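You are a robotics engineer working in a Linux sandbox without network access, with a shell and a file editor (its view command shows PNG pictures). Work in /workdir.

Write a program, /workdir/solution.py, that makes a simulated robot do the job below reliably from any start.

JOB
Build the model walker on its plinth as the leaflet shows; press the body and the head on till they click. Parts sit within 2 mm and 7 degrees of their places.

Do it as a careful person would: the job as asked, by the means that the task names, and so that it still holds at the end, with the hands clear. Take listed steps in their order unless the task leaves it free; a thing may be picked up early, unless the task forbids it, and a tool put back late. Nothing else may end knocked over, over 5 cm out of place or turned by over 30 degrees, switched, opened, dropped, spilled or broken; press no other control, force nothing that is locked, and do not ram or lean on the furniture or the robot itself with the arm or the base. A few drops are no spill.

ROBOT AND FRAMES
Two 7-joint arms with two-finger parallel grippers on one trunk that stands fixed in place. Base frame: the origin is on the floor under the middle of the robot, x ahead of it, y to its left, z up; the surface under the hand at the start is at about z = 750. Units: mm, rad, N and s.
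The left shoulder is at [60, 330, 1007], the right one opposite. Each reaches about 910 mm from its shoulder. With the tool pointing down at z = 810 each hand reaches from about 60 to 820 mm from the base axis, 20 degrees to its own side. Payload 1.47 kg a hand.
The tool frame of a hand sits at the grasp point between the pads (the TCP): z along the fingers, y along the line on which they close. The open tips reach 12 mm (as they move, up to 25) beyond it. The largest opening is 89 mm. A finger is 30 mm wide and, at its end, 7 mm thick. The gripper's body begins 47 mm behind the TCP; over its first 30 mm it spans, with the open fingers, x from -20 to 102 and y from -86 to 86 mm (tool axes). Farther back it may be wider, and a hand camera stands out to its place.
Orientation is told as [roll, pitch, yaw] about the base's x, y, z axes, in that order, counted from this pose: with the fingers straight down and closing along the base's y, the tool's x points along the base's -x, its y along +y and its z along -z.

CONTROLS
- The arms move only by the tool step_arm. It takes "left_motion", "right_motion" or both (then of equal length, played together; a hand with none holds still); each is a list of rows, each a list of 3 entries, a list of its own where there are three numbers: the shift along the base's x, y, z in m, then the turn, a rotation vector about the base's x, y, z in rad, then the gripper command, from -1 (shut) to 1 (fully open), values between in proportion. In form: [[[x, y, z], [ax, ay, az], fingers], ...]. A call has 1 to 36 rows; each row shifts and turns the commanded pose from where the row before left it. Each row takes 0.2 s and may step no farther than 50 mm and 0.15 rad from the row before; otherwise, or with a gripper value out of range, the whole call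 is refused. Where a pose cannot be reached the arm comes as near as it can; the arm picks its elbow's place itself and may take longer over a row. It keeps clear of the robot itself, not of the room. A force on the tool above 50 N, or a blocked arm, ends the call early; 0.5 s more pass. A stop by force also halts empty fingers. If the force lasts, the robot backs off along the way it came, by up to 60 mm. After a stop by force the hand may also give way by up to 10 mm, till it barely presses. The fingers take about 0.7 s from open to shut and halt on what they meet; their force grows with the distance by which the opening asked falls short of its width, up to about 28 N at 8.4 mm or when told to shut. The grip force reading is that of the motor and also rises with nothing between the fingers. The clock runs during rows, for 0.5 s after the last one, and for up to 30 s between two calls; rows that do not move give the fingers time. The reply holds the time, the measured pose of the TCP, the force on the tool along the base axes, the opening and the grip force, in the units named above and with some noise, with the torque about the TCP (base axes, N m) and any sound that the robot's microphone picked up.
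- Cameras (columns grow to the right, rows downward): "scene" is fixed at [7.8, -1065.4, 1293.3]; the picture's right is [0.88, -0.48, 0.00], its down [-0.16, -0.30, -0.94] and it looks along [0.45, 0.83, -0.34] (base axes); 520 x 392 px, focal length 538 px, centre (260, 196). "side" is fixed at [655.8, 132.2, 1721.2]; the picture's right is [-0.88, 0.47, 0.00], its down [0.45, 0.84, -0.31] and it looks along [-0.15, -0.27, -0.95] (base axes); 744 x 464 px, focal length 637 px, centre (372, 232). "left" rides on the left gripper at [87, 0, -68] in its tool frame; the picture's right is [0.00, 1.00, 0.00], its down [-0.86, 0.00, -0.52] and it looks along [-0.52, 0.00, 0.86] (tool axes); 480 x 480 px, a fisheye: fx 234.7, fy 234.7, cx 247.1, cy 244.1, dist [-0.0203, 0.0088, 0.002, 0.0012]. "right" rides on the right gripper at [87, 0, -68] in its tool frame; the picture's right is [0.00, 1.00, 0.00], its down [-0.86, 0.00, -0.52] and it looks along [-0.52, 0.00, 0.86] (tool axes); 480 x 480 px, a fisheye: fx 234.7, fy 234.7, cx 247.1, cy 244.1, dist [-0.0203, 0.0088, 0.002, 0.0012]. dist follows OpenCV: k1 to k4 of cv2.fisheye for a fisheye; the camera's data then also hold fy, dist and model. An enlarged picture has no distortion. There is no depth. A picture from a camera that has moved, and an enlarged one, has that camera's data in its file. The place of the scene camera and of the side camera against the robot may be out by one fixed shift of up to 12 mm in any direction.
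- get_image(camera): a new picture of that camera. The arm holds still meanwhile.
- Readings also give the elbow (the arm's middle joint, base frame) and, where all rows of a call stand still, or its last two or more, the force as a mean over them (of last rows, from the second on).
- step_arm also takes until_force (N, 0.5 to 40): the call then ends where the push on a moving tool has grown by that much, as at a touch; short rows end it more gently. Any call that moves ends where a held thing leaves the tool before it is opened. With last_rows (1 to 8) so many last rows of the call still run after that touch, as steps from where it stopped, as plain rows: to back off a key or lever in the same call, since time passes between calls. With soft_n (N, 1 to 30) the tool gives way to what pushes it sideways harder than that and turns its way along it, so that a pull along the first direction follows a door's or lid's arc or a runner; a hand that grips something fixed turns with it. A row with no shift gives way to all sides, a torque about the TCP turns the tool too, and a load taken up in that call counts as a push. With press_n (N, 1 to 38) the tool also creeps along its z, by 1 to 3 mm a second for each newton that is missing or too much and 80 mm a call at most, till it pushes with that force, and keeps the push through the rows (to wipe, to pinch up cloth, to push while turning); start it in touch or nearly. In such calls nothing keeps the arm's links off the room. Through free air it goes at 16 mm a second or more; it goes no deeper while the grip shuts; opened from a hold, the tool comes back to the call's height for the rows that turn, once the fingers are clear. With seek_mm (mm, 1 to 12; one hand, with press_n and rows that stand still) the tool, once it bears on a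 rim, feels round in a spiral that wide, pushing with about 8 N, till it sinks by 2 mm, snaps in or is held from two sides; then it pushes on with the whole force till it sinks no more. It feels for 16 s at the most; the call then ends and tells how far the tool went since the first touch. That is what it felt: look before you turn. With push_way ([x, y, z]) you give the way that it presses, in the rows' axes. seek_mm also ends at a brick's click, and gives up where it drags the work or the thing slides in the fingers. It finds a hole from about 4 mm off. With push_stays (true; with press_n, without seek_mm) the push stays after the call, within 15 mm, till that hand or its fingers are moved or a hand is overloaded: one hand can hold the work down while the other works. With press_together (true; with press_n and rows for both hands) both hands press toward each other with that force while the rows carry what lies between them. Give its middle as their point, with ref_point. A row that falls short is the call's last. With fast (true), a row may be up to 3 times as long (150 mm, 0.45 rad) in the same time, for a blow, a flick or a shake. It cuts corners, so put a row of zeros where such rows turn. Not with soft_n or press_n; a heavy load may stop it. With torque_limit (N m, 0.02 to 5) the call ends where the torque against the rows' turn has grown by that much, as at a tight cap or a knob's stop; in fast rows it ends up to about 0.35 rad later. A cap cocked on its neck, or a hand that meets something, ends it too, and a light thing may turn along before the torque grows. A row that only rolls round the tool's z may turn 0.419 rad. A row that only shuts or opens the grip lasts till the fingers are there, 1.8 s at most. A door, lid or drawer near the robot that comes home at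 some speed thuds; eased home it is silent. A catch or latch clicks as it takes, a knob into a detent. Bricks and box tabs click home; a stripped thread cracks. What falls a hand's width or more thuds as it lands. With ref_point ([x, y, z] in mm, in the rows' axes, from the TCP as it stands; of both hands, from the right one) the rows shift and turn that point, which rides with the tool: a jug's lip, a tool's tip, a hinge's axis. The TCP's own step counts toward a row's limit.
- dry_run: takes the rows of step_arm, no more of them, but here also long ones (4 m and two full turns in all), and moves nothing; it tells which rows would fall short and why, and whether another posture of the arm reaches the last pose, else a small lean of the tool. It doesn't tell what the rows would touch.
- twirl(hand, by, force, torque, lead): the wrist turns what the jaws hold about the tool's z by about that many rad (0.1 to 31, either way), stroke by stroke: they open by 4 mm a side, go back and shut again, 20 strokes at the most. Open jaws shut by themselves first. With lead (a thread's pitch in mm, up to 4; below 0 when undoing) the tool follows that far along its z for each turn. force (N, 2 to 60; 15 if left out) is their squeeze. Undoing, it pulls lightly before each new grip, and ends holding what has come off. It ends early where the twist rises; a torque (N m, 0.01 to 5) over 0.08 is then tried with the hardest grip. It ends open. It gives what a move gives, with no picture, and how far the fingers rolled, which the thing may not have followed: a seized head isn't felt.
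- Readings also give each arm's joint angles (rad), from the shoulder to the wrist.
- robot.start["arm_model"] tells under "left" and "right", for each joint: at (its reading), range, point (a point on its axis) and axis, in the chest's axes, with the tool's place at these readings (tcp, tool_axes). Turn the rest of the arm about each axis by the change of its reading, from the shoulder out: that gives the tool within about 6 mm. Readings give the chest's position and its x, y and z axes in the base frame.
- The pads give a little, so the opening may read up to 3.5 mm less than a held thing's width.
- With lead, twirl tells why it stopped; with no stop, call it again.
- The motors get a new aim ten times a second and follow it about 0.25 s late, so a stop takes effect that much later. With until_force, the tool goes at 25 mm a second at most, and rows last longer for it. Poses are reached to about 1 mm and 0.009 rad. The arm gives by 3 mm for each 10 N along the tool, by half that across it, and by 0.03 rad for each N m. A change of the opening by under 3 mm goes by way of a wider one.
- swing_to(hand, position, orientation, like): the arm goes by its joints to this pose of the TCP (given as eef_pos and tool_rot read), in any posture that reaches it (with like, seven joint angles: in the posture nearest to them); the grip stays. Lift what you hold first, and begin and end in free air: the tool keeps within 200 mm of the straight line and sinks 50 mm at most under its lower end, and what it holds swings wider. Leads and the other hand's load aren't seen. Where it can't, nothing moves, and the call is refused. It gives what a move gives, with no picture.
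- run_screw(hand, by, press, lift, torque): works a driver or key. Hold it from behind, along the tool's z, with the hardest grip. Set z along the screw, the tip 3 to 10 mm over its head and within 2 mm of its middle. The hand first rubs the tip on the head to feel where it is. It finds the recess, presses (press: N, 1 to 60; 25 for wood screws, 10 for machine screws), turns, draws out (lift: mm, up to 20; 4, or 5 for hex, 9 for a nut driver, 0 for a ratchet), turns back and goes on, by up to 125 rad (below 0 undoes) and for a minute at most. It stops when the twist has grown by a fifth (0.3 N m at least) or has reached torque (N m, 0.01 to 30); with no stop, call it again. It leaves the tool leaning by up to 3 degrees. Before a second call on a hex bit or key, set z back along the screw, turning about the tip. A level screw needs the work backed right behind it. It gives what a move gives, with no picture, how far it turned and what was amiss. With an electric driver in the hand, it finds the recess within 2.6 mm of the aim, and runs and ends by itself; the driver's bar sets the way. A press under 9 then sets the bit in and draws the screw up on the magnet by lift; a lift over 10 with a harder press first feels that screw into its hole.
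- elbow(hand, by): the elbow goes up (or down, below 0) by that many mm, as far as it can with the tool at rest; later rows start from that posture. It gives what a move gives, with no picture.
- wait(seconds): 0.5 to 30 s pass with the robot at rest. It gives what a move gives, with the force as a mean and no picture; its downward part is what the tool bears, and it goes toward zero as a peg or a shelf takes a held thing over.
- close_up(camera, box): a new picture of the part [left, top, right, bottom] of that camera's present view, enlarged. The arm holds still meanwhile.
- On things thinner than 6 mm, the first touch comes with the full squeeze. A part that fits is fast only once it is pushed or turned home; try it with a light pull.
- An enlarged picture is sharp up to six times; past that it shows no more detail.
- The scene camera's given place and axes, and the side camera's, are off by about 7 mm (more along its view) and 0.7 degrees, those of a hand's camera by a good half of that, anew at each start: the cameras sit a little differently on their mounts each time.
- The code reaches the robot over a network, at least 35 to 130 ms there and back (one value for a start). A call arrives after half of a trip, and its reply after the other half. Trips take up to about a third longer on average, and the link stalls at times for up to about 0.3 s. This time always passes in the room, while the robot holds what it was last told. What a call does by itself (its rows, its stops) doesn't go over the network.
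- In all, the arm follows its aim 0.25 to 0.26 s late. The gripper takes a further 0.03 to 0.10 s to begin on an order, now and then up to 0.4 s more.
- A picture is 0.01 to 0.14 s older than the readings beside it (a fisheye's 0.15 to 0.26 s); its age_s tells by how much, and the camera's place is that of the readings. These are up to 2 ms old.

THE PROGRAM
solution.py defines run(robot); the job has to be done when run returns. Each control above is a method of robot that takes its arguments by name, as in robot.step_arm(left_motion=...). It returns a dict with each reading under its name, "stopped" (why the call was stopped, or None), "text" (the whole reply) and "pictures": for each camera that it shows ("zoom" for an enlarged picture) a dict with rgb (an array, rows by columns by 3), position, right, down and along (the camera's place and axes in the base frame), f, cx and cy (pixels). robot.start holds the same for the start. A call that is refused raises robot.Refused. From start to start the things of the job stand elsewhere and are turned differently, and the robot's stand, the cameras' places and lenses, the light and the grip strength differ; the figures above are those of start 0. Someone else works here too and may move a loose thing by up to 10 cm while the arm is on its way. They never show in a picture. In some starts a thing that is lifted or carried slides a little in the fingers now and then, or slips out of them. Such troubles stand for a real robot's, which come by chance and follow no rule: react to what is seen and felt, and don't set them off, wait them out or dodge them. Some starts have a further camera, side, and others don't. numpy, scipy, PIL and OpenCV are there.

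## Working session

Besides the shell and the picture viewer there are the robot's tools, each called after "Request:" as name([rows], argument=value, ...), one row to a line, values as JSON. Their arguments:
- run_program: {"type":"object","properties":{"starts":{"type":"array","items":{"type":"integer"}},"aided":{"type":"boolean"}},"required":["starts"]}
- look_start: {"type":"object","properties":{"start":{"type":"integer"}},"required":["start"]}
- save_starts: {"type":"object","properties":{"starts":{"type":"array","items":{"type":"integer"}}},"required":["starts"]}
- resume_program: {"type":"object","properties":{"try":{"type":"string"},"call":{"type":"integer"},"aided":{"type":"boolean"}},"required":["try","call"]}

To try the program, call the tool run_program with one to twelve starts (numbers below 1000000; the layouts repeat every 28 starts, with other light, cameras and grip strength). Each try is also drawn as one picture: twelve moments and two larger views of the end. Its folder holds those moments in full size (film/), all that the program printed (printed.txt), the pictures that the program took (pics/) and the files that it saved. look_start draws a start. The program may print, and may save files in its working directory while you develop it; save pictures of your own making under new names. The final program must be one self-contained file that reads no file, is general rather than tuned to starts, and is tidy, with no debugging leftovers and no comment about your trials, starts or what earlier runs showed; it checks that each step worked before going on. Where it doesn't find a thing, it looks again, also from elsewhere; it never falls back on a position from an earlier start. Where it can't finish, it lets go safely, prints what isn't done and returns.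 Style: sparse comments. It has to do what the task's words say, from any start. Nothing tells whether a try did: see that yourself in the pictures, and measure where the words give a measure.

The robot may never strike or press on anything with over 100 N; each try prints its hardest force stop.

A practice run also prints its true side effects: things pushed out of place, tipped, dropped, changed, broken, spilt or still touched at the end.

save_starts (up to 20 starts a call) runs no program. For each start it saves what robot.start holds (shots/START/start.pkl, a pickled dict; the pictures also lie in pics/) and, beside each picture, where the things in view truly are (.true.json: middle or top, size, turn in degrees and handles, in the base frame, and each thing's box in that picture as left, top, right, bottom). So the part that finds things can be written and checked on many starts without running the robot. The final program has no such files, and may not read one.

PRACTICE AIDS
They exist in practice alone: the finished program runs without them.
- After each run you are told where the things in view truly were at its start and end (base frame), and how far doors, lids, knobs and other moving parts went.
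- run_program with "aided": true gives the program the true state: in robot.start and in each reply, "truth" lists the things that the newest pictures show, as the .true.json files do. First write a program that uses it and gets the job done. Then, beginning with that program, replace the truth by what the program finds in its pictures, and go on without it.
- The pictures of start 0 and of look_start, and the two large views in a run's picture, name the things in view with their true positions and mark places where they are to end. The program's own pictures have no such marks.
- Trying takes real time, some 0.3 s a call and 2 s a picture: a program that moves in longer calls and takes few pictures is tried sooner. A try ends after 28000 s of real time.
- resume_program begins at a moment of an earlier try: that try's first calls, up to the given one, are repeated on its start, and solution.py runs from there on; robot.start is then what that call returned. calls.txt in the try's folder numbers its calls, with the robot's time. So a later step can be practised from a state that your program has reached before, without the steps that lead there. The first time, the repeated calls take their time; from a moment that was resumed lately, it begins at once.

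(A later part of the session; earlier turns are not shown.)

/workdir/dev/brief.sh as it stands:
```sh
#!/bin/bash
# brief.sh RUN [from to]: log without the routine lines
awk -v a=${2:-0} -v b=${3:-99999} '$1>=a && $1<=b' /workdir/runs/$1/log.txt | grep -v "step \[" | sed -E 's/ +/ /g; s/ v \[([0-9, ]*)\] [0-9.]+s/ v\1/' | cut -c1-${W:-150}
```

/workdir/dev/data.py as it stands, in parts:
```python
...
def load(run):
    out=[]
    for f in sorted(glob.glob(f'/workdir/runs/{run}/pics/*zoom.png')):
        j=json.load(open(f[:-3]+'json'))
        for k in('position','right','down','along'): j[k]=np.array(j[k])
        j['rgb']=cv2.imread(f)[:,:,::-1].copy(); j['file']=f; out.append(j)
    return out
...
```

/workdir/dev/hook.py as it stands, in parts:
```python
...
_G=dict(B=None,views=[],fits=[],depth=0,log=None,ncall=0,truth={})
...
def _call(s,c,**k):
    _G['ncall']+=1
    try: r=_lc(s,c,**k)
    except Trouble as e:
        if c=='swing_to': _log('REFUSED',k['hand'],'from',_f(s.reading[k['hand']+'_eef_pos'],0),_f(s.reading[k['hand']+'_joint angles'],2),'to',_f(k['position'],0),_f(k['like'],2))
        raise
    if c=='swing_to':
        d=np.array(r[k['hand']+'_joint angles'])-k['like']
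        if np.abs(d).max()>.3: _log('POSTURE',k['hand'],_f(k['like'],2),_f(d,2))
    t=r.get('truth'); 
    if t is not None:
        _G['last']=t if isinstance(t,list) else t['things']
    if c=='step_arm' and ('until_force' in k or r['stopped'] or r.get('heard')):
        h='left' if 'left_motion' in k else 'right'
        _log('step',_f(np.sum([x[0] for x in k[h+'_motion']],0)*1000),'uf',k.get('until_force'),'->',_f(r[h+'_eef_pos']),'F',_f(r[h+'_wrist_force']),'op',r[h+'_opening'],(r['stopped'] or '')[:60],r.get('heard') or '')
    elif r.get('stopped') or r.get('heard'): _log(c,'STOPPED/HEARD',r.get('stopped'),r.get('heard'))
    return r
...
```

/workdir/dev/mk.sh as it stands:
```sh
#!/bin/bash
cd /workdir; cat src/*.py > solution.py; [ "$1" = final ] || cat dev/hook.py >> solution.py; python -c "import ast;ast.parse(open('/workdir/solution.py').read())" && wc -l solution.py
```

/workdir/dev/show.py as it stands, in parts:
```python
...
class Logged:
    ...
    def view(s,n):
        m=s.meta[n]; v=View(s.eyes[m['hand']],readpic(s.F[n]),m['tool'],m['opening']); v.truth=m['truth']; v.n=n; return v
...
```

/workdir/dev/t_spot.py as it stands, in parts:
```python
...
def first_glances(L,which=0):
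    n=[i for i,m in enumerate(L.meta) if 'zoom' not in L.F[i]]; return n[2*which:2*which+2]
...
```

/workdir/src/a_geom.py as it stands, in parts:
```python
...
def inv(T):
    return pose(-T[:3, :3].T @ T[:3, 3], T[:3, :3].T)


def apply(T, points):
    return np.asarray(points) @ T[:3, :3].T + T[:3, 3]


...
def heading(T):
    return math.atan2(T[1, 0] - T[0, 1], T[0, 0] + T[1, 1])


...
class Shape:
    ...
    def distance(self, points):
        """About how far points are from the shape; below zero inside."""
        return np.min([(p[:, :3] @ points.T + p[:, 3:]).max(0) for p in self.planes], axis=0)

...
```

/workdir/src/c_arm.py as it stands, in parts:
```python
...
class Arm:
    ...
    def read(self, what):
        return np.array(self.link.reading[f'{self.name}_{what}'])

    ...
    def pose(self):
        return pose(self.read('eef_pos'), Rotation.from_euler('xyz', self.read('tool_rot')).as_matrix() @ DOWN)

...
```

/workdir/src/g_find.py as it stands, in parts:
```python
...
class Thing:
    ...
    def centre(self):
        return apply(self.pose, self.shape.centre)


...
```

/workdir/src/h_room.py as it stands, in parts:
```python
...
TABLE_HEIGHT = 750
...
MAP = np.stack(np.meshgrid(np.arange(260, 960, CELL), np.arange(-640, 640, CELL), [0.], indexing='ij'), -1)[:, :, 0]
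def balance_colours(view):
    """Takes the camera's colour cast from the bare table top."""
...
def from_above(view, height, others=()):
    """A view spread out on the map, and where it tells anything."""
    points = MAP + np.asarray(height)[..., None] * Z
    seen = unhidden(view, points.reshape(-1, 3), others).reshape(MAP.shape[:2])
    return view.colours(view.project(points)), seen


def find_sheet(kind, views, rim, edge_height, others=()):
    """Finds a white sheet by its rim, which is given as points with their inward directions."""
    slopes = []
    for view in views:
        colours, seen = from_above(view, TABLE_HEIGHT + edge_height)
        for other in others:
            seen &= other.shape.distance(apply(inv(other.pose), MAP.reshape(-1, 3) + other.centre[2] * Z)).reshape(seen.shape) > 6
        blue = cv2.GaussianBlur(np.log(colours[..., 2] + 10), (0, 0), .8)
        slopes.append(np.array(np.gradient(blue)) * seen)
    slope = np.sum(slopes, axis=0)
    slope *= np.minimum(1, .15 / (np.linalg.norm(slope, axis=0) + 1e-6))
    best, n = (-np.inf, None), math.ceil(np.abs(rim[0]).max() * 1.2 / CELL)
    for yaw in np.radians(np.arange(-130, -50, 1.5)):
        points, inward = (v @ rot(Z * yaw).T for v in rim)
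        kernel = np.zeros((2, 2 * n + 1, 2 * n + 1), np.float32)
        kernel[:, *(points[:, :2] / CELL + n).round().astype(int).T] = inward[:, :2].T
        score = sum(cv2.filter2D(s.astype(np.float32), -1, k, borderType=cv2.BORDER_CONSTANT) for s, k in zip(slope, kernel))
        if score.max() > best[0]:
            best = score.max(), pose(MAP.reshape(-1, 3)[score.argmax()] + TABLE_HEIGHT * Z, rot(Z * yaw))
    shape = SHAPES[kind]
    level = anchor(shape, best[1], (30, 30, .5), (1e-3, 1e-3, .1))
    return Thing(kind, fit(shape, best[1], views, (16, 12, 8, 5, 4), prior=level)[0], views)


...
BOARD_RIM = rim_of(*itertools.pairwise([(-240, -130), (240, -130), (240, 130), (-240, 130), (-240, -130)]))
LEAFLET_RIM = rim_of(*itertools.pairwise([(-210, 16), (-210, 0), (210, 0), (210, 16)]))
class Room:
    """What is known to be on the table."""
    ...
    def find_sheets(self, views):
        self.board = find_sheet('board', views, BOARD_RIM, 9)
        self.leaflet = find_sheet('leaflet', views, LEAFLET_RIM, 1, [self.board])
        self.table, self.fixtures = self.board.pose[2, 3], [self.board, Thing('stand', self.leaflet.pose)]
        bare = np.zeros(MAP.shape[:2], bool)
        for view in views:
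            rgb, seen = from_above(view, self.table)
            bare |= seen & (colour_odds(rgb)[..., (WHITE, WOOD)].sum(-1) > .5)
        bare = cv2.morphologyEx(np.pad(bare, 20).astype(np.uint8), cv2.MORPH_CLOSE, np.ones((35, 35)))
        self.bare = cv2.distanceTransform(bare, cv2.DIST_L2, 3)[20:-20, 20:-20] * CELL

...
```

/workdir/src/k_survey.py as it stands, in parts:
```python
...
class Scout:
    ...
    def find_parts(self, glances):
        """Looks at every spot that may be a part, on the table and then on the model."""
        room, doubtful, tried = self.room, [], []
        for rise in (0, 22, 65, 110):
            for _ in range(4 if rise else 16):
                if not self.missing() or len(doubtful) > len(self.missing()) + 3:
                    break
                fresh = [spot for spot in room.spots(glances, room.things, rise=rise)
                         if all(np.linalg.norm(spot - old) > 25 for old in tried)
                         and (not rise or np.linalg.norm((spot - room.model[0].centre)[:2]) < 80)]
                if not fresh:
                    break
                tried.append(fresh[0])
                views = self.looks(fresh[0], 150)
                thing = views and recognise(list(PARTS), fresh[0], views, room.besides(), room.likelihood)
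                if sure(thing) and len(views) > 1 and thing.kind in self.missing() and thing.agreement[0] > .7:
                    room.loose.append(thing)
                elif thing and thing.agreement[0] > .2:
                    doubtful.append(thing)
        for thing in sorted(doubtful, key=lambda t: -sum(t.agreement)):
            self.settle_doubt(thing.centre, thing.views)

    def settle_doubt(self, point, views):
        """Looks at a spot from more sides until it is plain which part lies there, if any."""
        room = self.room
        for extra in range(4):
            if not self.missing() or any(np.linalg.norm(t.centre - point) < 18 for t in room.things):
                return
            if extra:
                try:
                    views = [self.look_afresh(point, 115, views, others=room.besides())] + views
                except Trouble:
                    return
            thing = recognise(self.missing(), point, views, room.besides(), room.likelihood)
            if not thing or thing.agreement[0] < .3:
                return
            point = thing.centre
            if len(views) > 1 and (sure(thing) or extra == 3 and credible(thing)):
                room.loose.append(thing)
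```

View /tmp/v.png

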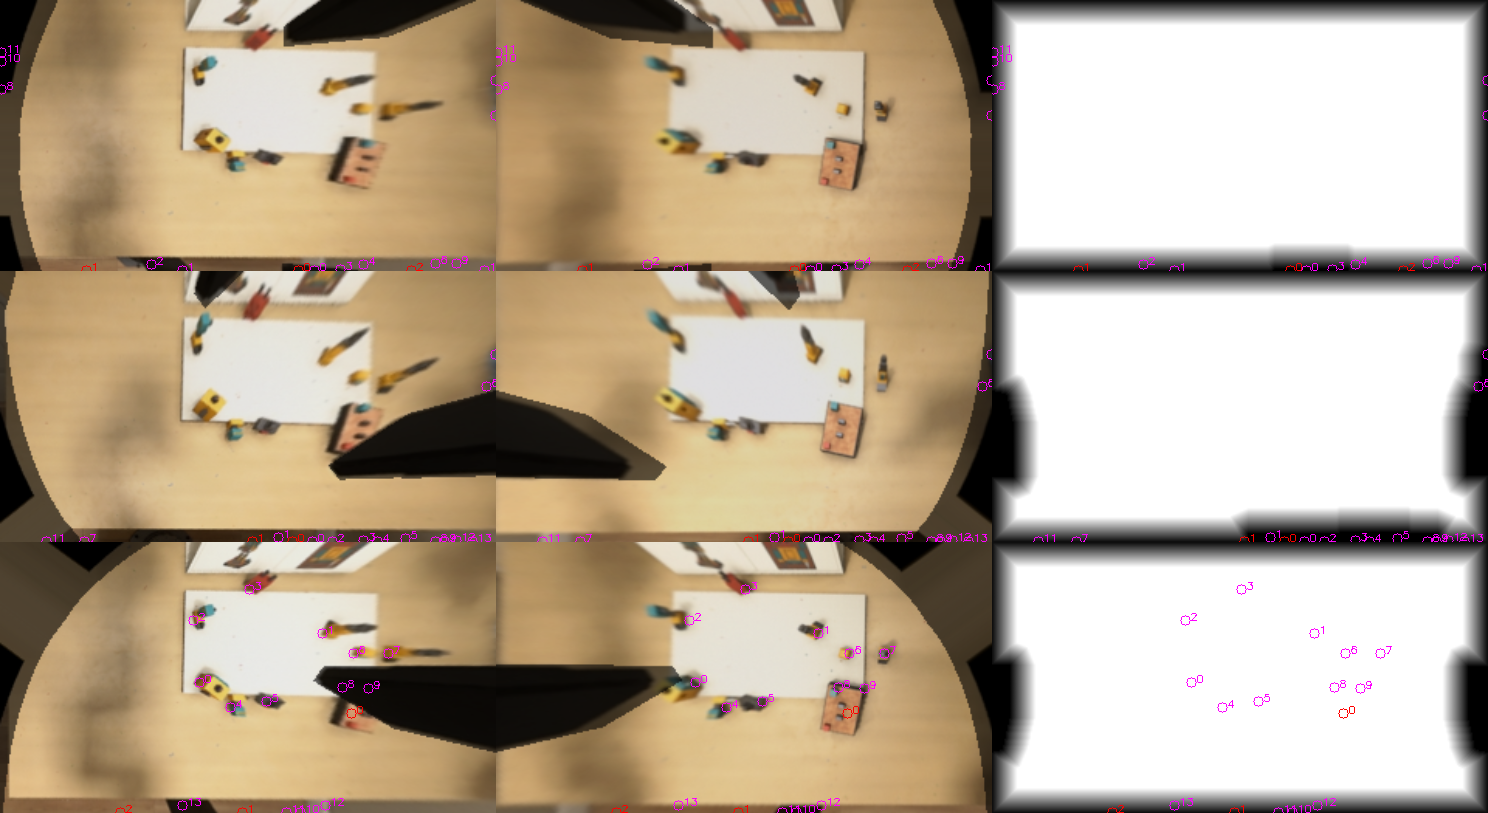

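```bash
cd /workdir; cat > dev/t_sheet.py <<'E'
exec(open('/workdir/dev/t_spot.py').read().split("if __name__=='__main__':\n  rows")[0].split('"""',2)[2])
for run in sys.argv[1:]:
    L=Logged(run); out=[]; seen=set()
    for w in range(40):
        n=first_glances(L,w)
        if len(n)<2: break
        key=tuple(L.meta[n[0]]['tool'][:2,3].round(-1))
        if key in seen: continue
        seen.add(key); V=[L.view(i) for i in n]
        for v in V: balance_colours(v)
        room=Room(); room.find_sheets(V); b=[x['centre'] for x in V[0].truth+V[1].truth if 'board' in x['name']]
        out.append('board %s %d err %s leaflet %s %d'%(room.board.centre.round(),np.degrees(heading(room.board.pose)),(room.board.centre-b[0]).round() if b else '',(room.leaflet.pose[:2,3]-room.board.centre[:2]).round(),np.degrees(heading(room.leaflet.pose))))
    print(run,' | '.join(out))
E
python dev/t_sheet.py 023_start60; python - <<'E'
import json,glob
for s in range(28):
    T={}
    for f in glob.glob(f'/workdir/shots/{s}/**/*.true.json',recursive=True):
        j=json.load(open(f)); j=j if isinstance(j,list) else j['things']
        for x in j: T[x['name']]=x
    l=[x for n,x in T.items() if 'leaflet' in n]; b=[x for n,x in T.items() if 'board' in n]
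    print(s,b[0]['centre'][:2],b[0]['yaw'],l and ([l[0]['centre'][k]-b[0]['centre'][k] for k in (0,1)],l[0]['yaw']),end='; ')
print(list(T))
E
```

```text
023_start60 board [694. -72. 755.] -91 err  leaflet [-405.   72.] -90 | board [697. -73. 754.] -91 err  leaflet [-407.   55.] -90 | board [694. -74. 755.] -91 err [-0. -1.  1.] leaflet [187.  23.] -89 | board [693. -72. 755.] -91 err  leaflet [-400.   88.] -90
0 [600.0, -79.0] -90.0 []; 1 [648.0, -43.0] -95.0 []; 2 [585.0, -18.0] -88.0 []; 3 [655.0, -150.0] -90.0 []; 4 [694.0, -73.0] -91.0 []; 5 [664.0, 39.0] -90.0 []; 6 [588.0, -119.0] -92.0 []; Traceback (most recent call last):
  File "<stdin>", line 8, in <module>
IndexError: list index out of range
```

```bash
cd /workdir; python - <<'E'
def sub(f,a,b):
    s=open(f).read(); assert s.count(a)==1,(f,a,s.count(a)); open(f,'w').write(s.replace(a,b))
f='src/h_room.py'
sub(f,'''def find_sheet(kind, views, rim, edge_height, others=()):
    """Finds a white sheet by its rim, which is given as points with their inward directions."""
    slopes = []
    for view in views:
        colours, seen = from_above(view, TABLE_HEIGHT + edge_height)
        for other in others:
            seen &= other.shape.distance(apply(inv(other.pose), MAP.reshape(-1, 3) + other.centre[2] * Z)).reshape(seen.shape) > 6
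        blue = cv2.GaussianBlur(np.log(colours[..., 2] + 10), (0, 0), .8)
        slopes.append(np.array(np.gradient(blue)) * seen)
''','''def find_sheet(kind, views, rim, edge_height, region=True):
    """Finds a white sheet in a region of the map by its rim, given as points with their inward directions."""
    slopes = []
    for view in views:
        colours, seen = from_above(view, TABLE_HEIGHT + edge_height)
        blue = cv2.GaussianBlur(np.log(colours[..., 2] + 10), (0, 0), .8)
        slopes.append(np.array(np.gradient(blue)) * (seen & region))
''')
sub(f,'''        self.board = find_sheet('board', views, BOARD_RIM, 9)
        self.leaflet = find_sheet('leaflet', views, LEAFLET_RIM, 1, [self.board])
''','''        """Finds the board, the leaflet that stands behind it, and how far the table top goes."""
        self.board = find_sheet('board', views, BOARD_RIM, 9, MAP[..., 0] > 320)
        self.leaflet = find_sheet('leaflet', views, LEAFLET_RIM, 1, apply(inv(self.board.pose), MAP)[..., 1] > 136)
''')
sub('dev/hook.py',"    _G['ncall']+=1\n","    _G['ncall']+=1\n    if s.reading['t']>1700: raise KeyboardInterrupt\n")
E
python dev/t_sheet.py $(ls runs | grep -E "^02[123]|^019"); python dev/t_spot.py 023_start60:0 023_start62:0 023_start64:0 023_start67:0
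```

```text
019_start29 board [648. -40. 754.] -95 err  leaflet [178.  85.] -90 | board [649. -40. 754.] -95 err  leaflet [178.  85.] -90
019_start30 board [587. -12. 754.] -88 err  leaflet [198.  24.] -90 | board [587. -14. 754.] -88 err  leaflet [199.  24.] -90
019_start34 board [ 595. -116.  754.] -92 err [7. 3. 0.] leaflet [192.  14.] -93 | board [ 594. -117.  755.] -92 err [6. 2. 1.] leaflet [192.  13.] -94
019_start35 board [ 621. -148.  754.] -91 err [1. 3. 0.] leaflet [160.  -2.] -90 | board [ 621. -150.  754.] -91 err [1. 1. 0.] leaflet [159.  -2.] -90 | board [ 623. -152.  754.] -91 err [ 3. -1.  0.] leaflet [156.   3.] -90 | board [ 621. -148.  754.] -91 err [1. 3. 0.] leaflet [161.  -2.] -90
021_start29 board [648. -40. 754.] -95 err  leaflet [178.  84.] -90 | board [649. -40. 754.] -95 err  leaflet [178.  86.] -90
021_start30 board [587. -13. 754.] -88 err  leaflet [199.  23.] -90 | board [587. -13. 754.] -88 err  leaflet [199.  23.] -90
022_start56 board [598. -78. 754.] -89 err  leaflet [ 175. -106.] -94 | board [598. -79. 754.] -89 err  leaflet [ 174. -109.] -94
022_start59 board [ 656. -149.  755.] -90 err [1. 1. 1.] leaflet [183. -15.] -88 | board [ 657. -148.  755.] -90 err [2. 2. 1.] leaflet [183. -15.] -88
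023_start60 board [694. -72. 755.] -91 err  leaflet [186.  20.] -89 | board [697. -73. 754.] -91 err  leaflet [182.  24.] -89 | board [694. -74. 755.] -91 err [-0. -1.  1.] leaflet [187.  23.] -89 | board [693. -72. 755.] -91 err  leaflet [186.  20.] -90
023_start62 board [ 591. -120.  754.] -92 err [ 3. -1.  0.] leaflet [190.  17.] -93 | board [ 594. -120.  754.] -92 err [ 6. -1.  0.] leaflet [188.  18.] -93 | board [ 589. -121.  754.] -92 err [ 1. -2.  0.] leaflet [193.  17.] -93 | board [ 591. -120.  754.] -92 err [ 3. -1.  0.] leaflet [192.  14.] -93
023_start63 board [ 620. -155.  754.] -91 err [-0. -4.  0.] leaflet [158.   3.] -89 | board [ 620. -156.  754.] -91 err [-0. -5.  0.] leaflet [157.   3.] -89
023_start64 board [604. -22. 754.] -89 err  leaflet [174. -33.] -89 | board [605. -21. 754.] -89 err  leaflet [170. -34.] -89
023_start66 board [656. -98. 755.] -90 err  leaflet [ 172. -105.] -93 | board [656. -98. 755.] -90 err  leaflet [ 173. -106.] -92
023_start67 board [605.  -2. 754.] -90 err  leaflet [180. -19.] -88 | board [605.  -3. 754.] -90 err  leaflet [182. -17.] -88
```

View /tmp/v.png

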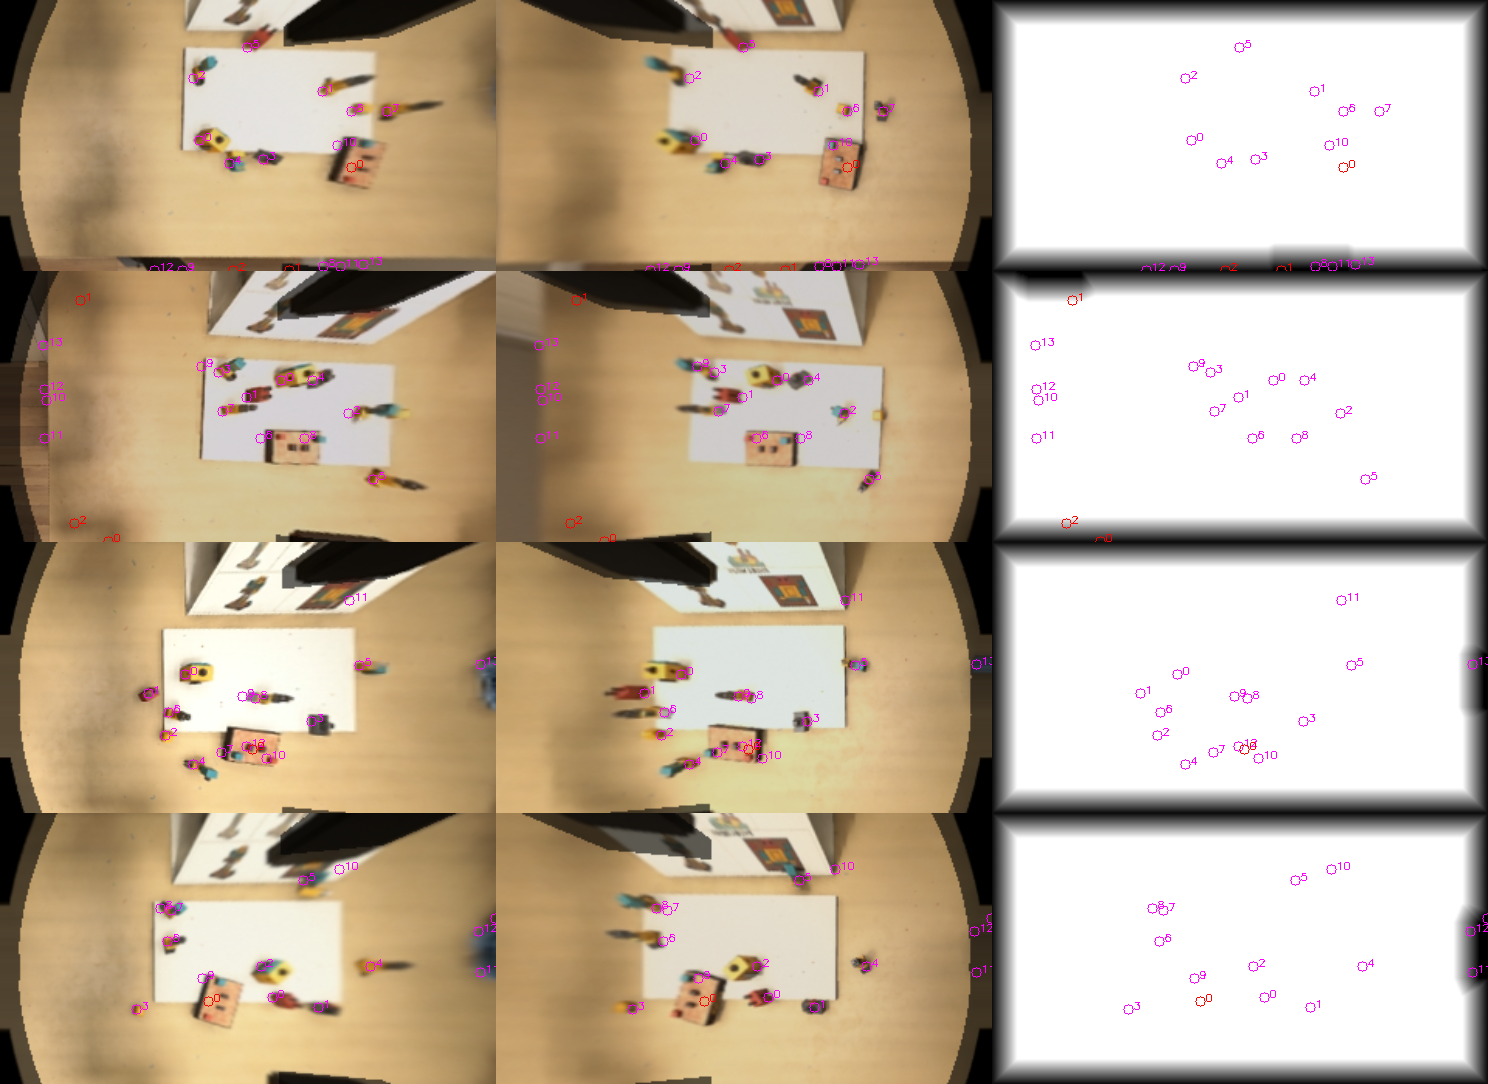

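```bash
cd /workdir; python - <<'E'
def sub(f,a,b):
    s=open(f).read(); assert s.count(a)==1,(f,a,s.count(a)); open(f,'w').write(s.replace(a,b))
f='src/k_survey.py'
sub(f,"elif thing and thing.agreement[0] > .2:","elif thing and min(thing.agreement) > .2:")
sub(f,"if not thing or thing.agreement[0] < .3:","if not thing or thing.agreement[0] < .3 or thing.agreement[1] < .2:")
E
dev/brief.sh 023_start62 0 215 | grep -v "track" | cut -c1-125 | head -50; for r in 62 63 67; do echo == $r; grep -B3 "TROUBLE the .* not " runs/023_start$r/log.txt | grep -v "step \[" | sed -E 's/ +/ /g; s/ v \[([0-9, ]*)\] [0-9.]+s/ v\1/' | cut -c1-135; done
```

```text
 0 c0 learn_cameras 
 11 c6 #0 recog plinth [173 342 742] ag 67/30 DOUBT riv [60] err [-328.3 432.9 -32.6] yaw 171.7 tilt 49.8/0 v2
 11 c6 #1 recog none v3
 11 c7 #2 recog none v4
 11 c9 #3 recog none v5
 11 c9 #4 recog none v6
 26 c19 #5 recog plinth [499 -88 773] ag 84/88 riv [] err [-2.2 2.6 -2.3] yaw 0.1 tilt 0.4/0 v12
 73 c37 => [('[0.4 -1.9 -6.9]', 0.9998, 0.51), ('[1.6 0.0 -1.1]', 0.9942, 0.55)]
 73 c37 survey 
 78 c43 review 
 78 c43 => True 
 78 c45 #9 recog body [674 -84 784] ag 86/78 riv [] err [0.8 -1.2 -0.7] yaw -0.3 tilt 0.3/0 v26, 25
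 78 c47 #10 recog engine [631 4 783] ag 77/86 riv [] err [0.6 -0.3 0.9] yaw 0.2 tilt 0.1/0 v28, 27
 78 c49 #11 recog claw [691 65 785] ag 84/71 riv [] err [1.2 -0.2 1.0] yaw 0.5 tilt 0.1/0 v29, 30
 78 c51 #12 recog hip [673 -159 774] ag 88/77 riv [638] err [0.8 -1.0 0.4] yaw 0.1 tilt 0.3/0 v32, 31
 78 c53 #13 recog leg [420 -330 783] ag 84/74 riv [] err [0.2 -1.8 0.5] yaw 0.5 tilt 0.3/0 v34, 33
 78 c55 #14 recog drill [580 -259 784] ag 76/67 riv [] err [0.1 -0.4 0.2] yaw 0.9 tilt 0.6/0 v36, 35
 78 c57 #15 recog leg [596 56 793] ag 85/75 riv [] err [0.8 -0.2 1.1] yaw -0.2 tilt 0.3/0 v37, 38
 78 c59 #16 recog head [582 -355 770] ag 36/62 DOUBT riv [20] err [-0.9 -1.1 0.5] yaw -0.3 tilt 0.8/0 v40, 39
 78 c61 #17 recog drill [508 -50 781] ag 15/14 DOUBT riv [] err [-71.7 209.2 -3.0] yaw 85.0 tilt 131.3/0 v42, 41
 78 c63 #18 recog none v43, 44
 78 c64 #19 recog none v45
 78 c65 #20 recog none v46
 78 c66 #21 recog none v47
 78 c67 #22 recog none v48
 78 c68 #23 recog hip [750 532 773] ag 38/15 DOUBT riv [32] err [78.1 690.2 -0.8] yaw -30.5 tilt 104.3/0 v49
 78 c69 #24 recog none v50
 78 c69 #25 recog head [582 -355 770] ag 36/62 DOUBT riv [20] err [-0.9 -1.1 0.5] yaw -0.3 tilt 0.8/0 v40, 39
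 148 c72 #26 recog head [582 -355 769] ag 59/68 DOUBT riv [] err [-1.2 -1.2 -0.2] yaw -0.4 tilt 0.7/0 v51, 40, 39
 157 c74 #27 recog head [582 -355 769] ag 67/68 riv [489] err [-0.8 -1.2 -0.3] yaw -0.6 tilt 0.1/0 v52, 51, 40, 39
 157 c74 => missing [] built [0]
 157 c74 attach 1 leg
 157 c74 grasp left leg w16.2 slant 0 tip [-0 -0 38] flaw 0.62
 179 c81 => True op 16.1
 199 c97 push_home [-0.1 0.5 13.9]
 202 c98 => True [0.4 -0.1 -0.5]
 208 c101 check_seat 
 208 c103 => [0.4 0.2 -1.4] 0.1 deg
 208 c103 attach 2 leg
 208 c103 grasp right leg w16.2 slant 0 tip [4 -0 38] flaw 0.72
== 62
 281 c159 grasp right body w50.1 slant 0 tip [-0 -1 23] flaw 0.34
 288 c162 #52 track body [658 -79 792] ag -82/3 DOUBT moved 18.6/3.0 err [43.9 -31.0 7.3] yaw -0.8 tilt 2.0/0 v74
 293 c164 #53 recog none v75, 74
 293 c164 TROUBLE the body is not where it was
--
 547 c332 #118 track drill [487 -121 873] ag 36/50 DOUBT moved 1.5/1.1 err [-0.4 -0.5 -0.5] yaw -0.3 tilt 1.1/0 v147
 547 c332 #119 recog drill [486 -126 863] ag 51/38 DOUBT riv [12] err [-1.1 -5.4 -9.7] yaw -5.1 tilt 8.5/0 v147
 547 c332 TROUBLE the drill is not seen in the fingers
--
 705 c422 withdraw 
 707 c424 #163 track drill [486 -130 871] ag 45/61 DOUBT moved 0.5/1.1 err [0.3 -0.3 0.1] yaw 0.5 tilt 0.1/0 v200
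 707 c424 #164 recog drill [482 -146 867] ag 52/20 DOUBT riv [] err [-3.6 -15.7 -4.0] yaw -2.0 tilt 30.9/0 v200
 707 c424 TROUBLE the drill is not seen in the fingers
--
 831 c506 withdraw 
 833 c508 #206 track drill [486 -129 871] ag 34/49 DOUBT moved 0.3/1.3 err [0.4 -0.7 0.1] yaw 0.7 tilt 0.3/1 v249
 833 c508 #207 recog drill [486 -140 870] ag 36/24 DOUBT riv [50] err [0.2 -12.5 -0.8] yaw 0.0 tilt 32.2/1 v249
 833 c508 TROUBLE the drill is not seen in the fingers
--
 1049 c647 #262 track body [501 -91 881] ag -3/59 DOUBT moved 0.8/0.4 err [-0.5 -1.3 -0.6] yaw 0.2 tilt 0.3/0 v312
 1049 c648 #263 track plinth12345678 [501 -91 841] ag 78/59 moved 0.2/0.1 v313
 1049 c649 #264 track head [500 -91 910] ag -3/64 DOUBT moved 2.3/0.6 err [-1.8 -1.1 -1.4] yaw 0.1 tilt 0.5/1 v314
 1049 c649 TROUBLE the head is not seen on the model
== 63
 472 c311 check_seat 
 472 c312 #91 track body [418 50 872] ag 87/91 moved 2.8/0.8 err [-1.8 -0.6 -1.2] yaw -0.2 tilt 0.1/0 v112
 472 c313 #92 track claw [445 42 863] ag -17/13 DOUBT moved 10.2/8.1 err [-36.2 4.9 83.0] yaw 172.5 tilt 5.3/105 v113
 472 c313 TROUBLE the claw is not seen on the model
== 67
 339 c207 grasp left claw w24.0 slant 0 tip [-12 -0 22] flaw 0.68
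 348 c211 #66 track claw [692 225 779] ag -75/2 DOUBT moved 17.5/1.7 err [39.2 43.1 -4.6] yaw 13.8 tilt 0.6/0 v83
 352 c213 #67 recog none v84, 83
 352 c213 TROUBLE the claw is not where it was
--
 431 c262 set_down [512 -108 770] tilt 88 slant 28
 435 c266 #86 track drill [522 -82 829] ag 55/50 DOUBT moved 6.3/4.6 err [1.8 3.2 -5.7] yaw -0.1 tilt 83.5/89 v101
 435 c266 #87 recog drill [522 -82 829] ag 56/48 DOUBT riv [] err [1.9 3.3 -6.2] yaw -0.1 tilt 83.5/89 v101
 435 c266 TROUBLE the drill is not seen in the fingers
 435 c266 put_away 
 435 c267 #88 track drill [522 -82 829] ag 55/49 DOUBT moved 6.3/4.6 err [1.8 3.3 -5.7] yaw -0.1 tilt 83.5/89 v102
 435 c267 #89 recog drill [522 -82 830] ag 55/48 DOUBT riv [] err [1.9 3.0 -5.3] yaw -0.1 tilt 83.3/89 v102
 435 c267 TROUBLE the drill is not seen in the fingers
```

```bash
cd /workdir; ls; wc -l src/*.py; cat dev/mk.sh; ls dev; ls runs | tail -20
```

```text
bak
dev
pics
runs
shots
solution.py
src
start0
  187 src/a_geom.py
   81 src/b_parts.py
  175 src/c_arm.py
   98 src/d_eyes.py
  105 src/e_colour.py
  159 src/f_fit.py
  157 src/g_find.py
  151 src/h_room.py
  200 src/i_plan.py
  119 src/j_hand.py
  240 src/k_survey.py
  394 src/l_build.py
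 2066 total
#!/bin/bash
cd /workdir; cat src/*.py > solution.py; [ "$1" = final ] || cat dev/hook.py >> solution.py; python -c "import ast;ast.parse(open('/workdir/solution.py').read())" && wc -l solution.py
__pycache__
arms.py
ba.py
boot.pkl
boot.py
box.json
brief.sh
cache
cal.pkl
collect.py
data.py
ds.py
e1.py
e2.py
e3.py
e4.py
e5.py
fitdev.py
grps.py
hook.py
init.py
lab.py
m1.py
m2.py
m3.py
mk.sh
mlib.py
models.py
mont.py
ov.py
pal.py
pix.npy
pix.py
score.py
show.py
state.pkl
stitch.py
t_cal.py
t_plan.py
t_rec.py
t_rev.py
t_sheet.py
t_spot.py
t_track.py
und.py
xlib.py
016_start4
017_start34
017_start35
018_start34
018_start35
019_start29
019_start30
019_start34
019_start35
020_start35
021_start29
021_start30
022_start56
022_start59
023_start60
023_start62
023_start63
023_start64
023_start66
023_start67
```

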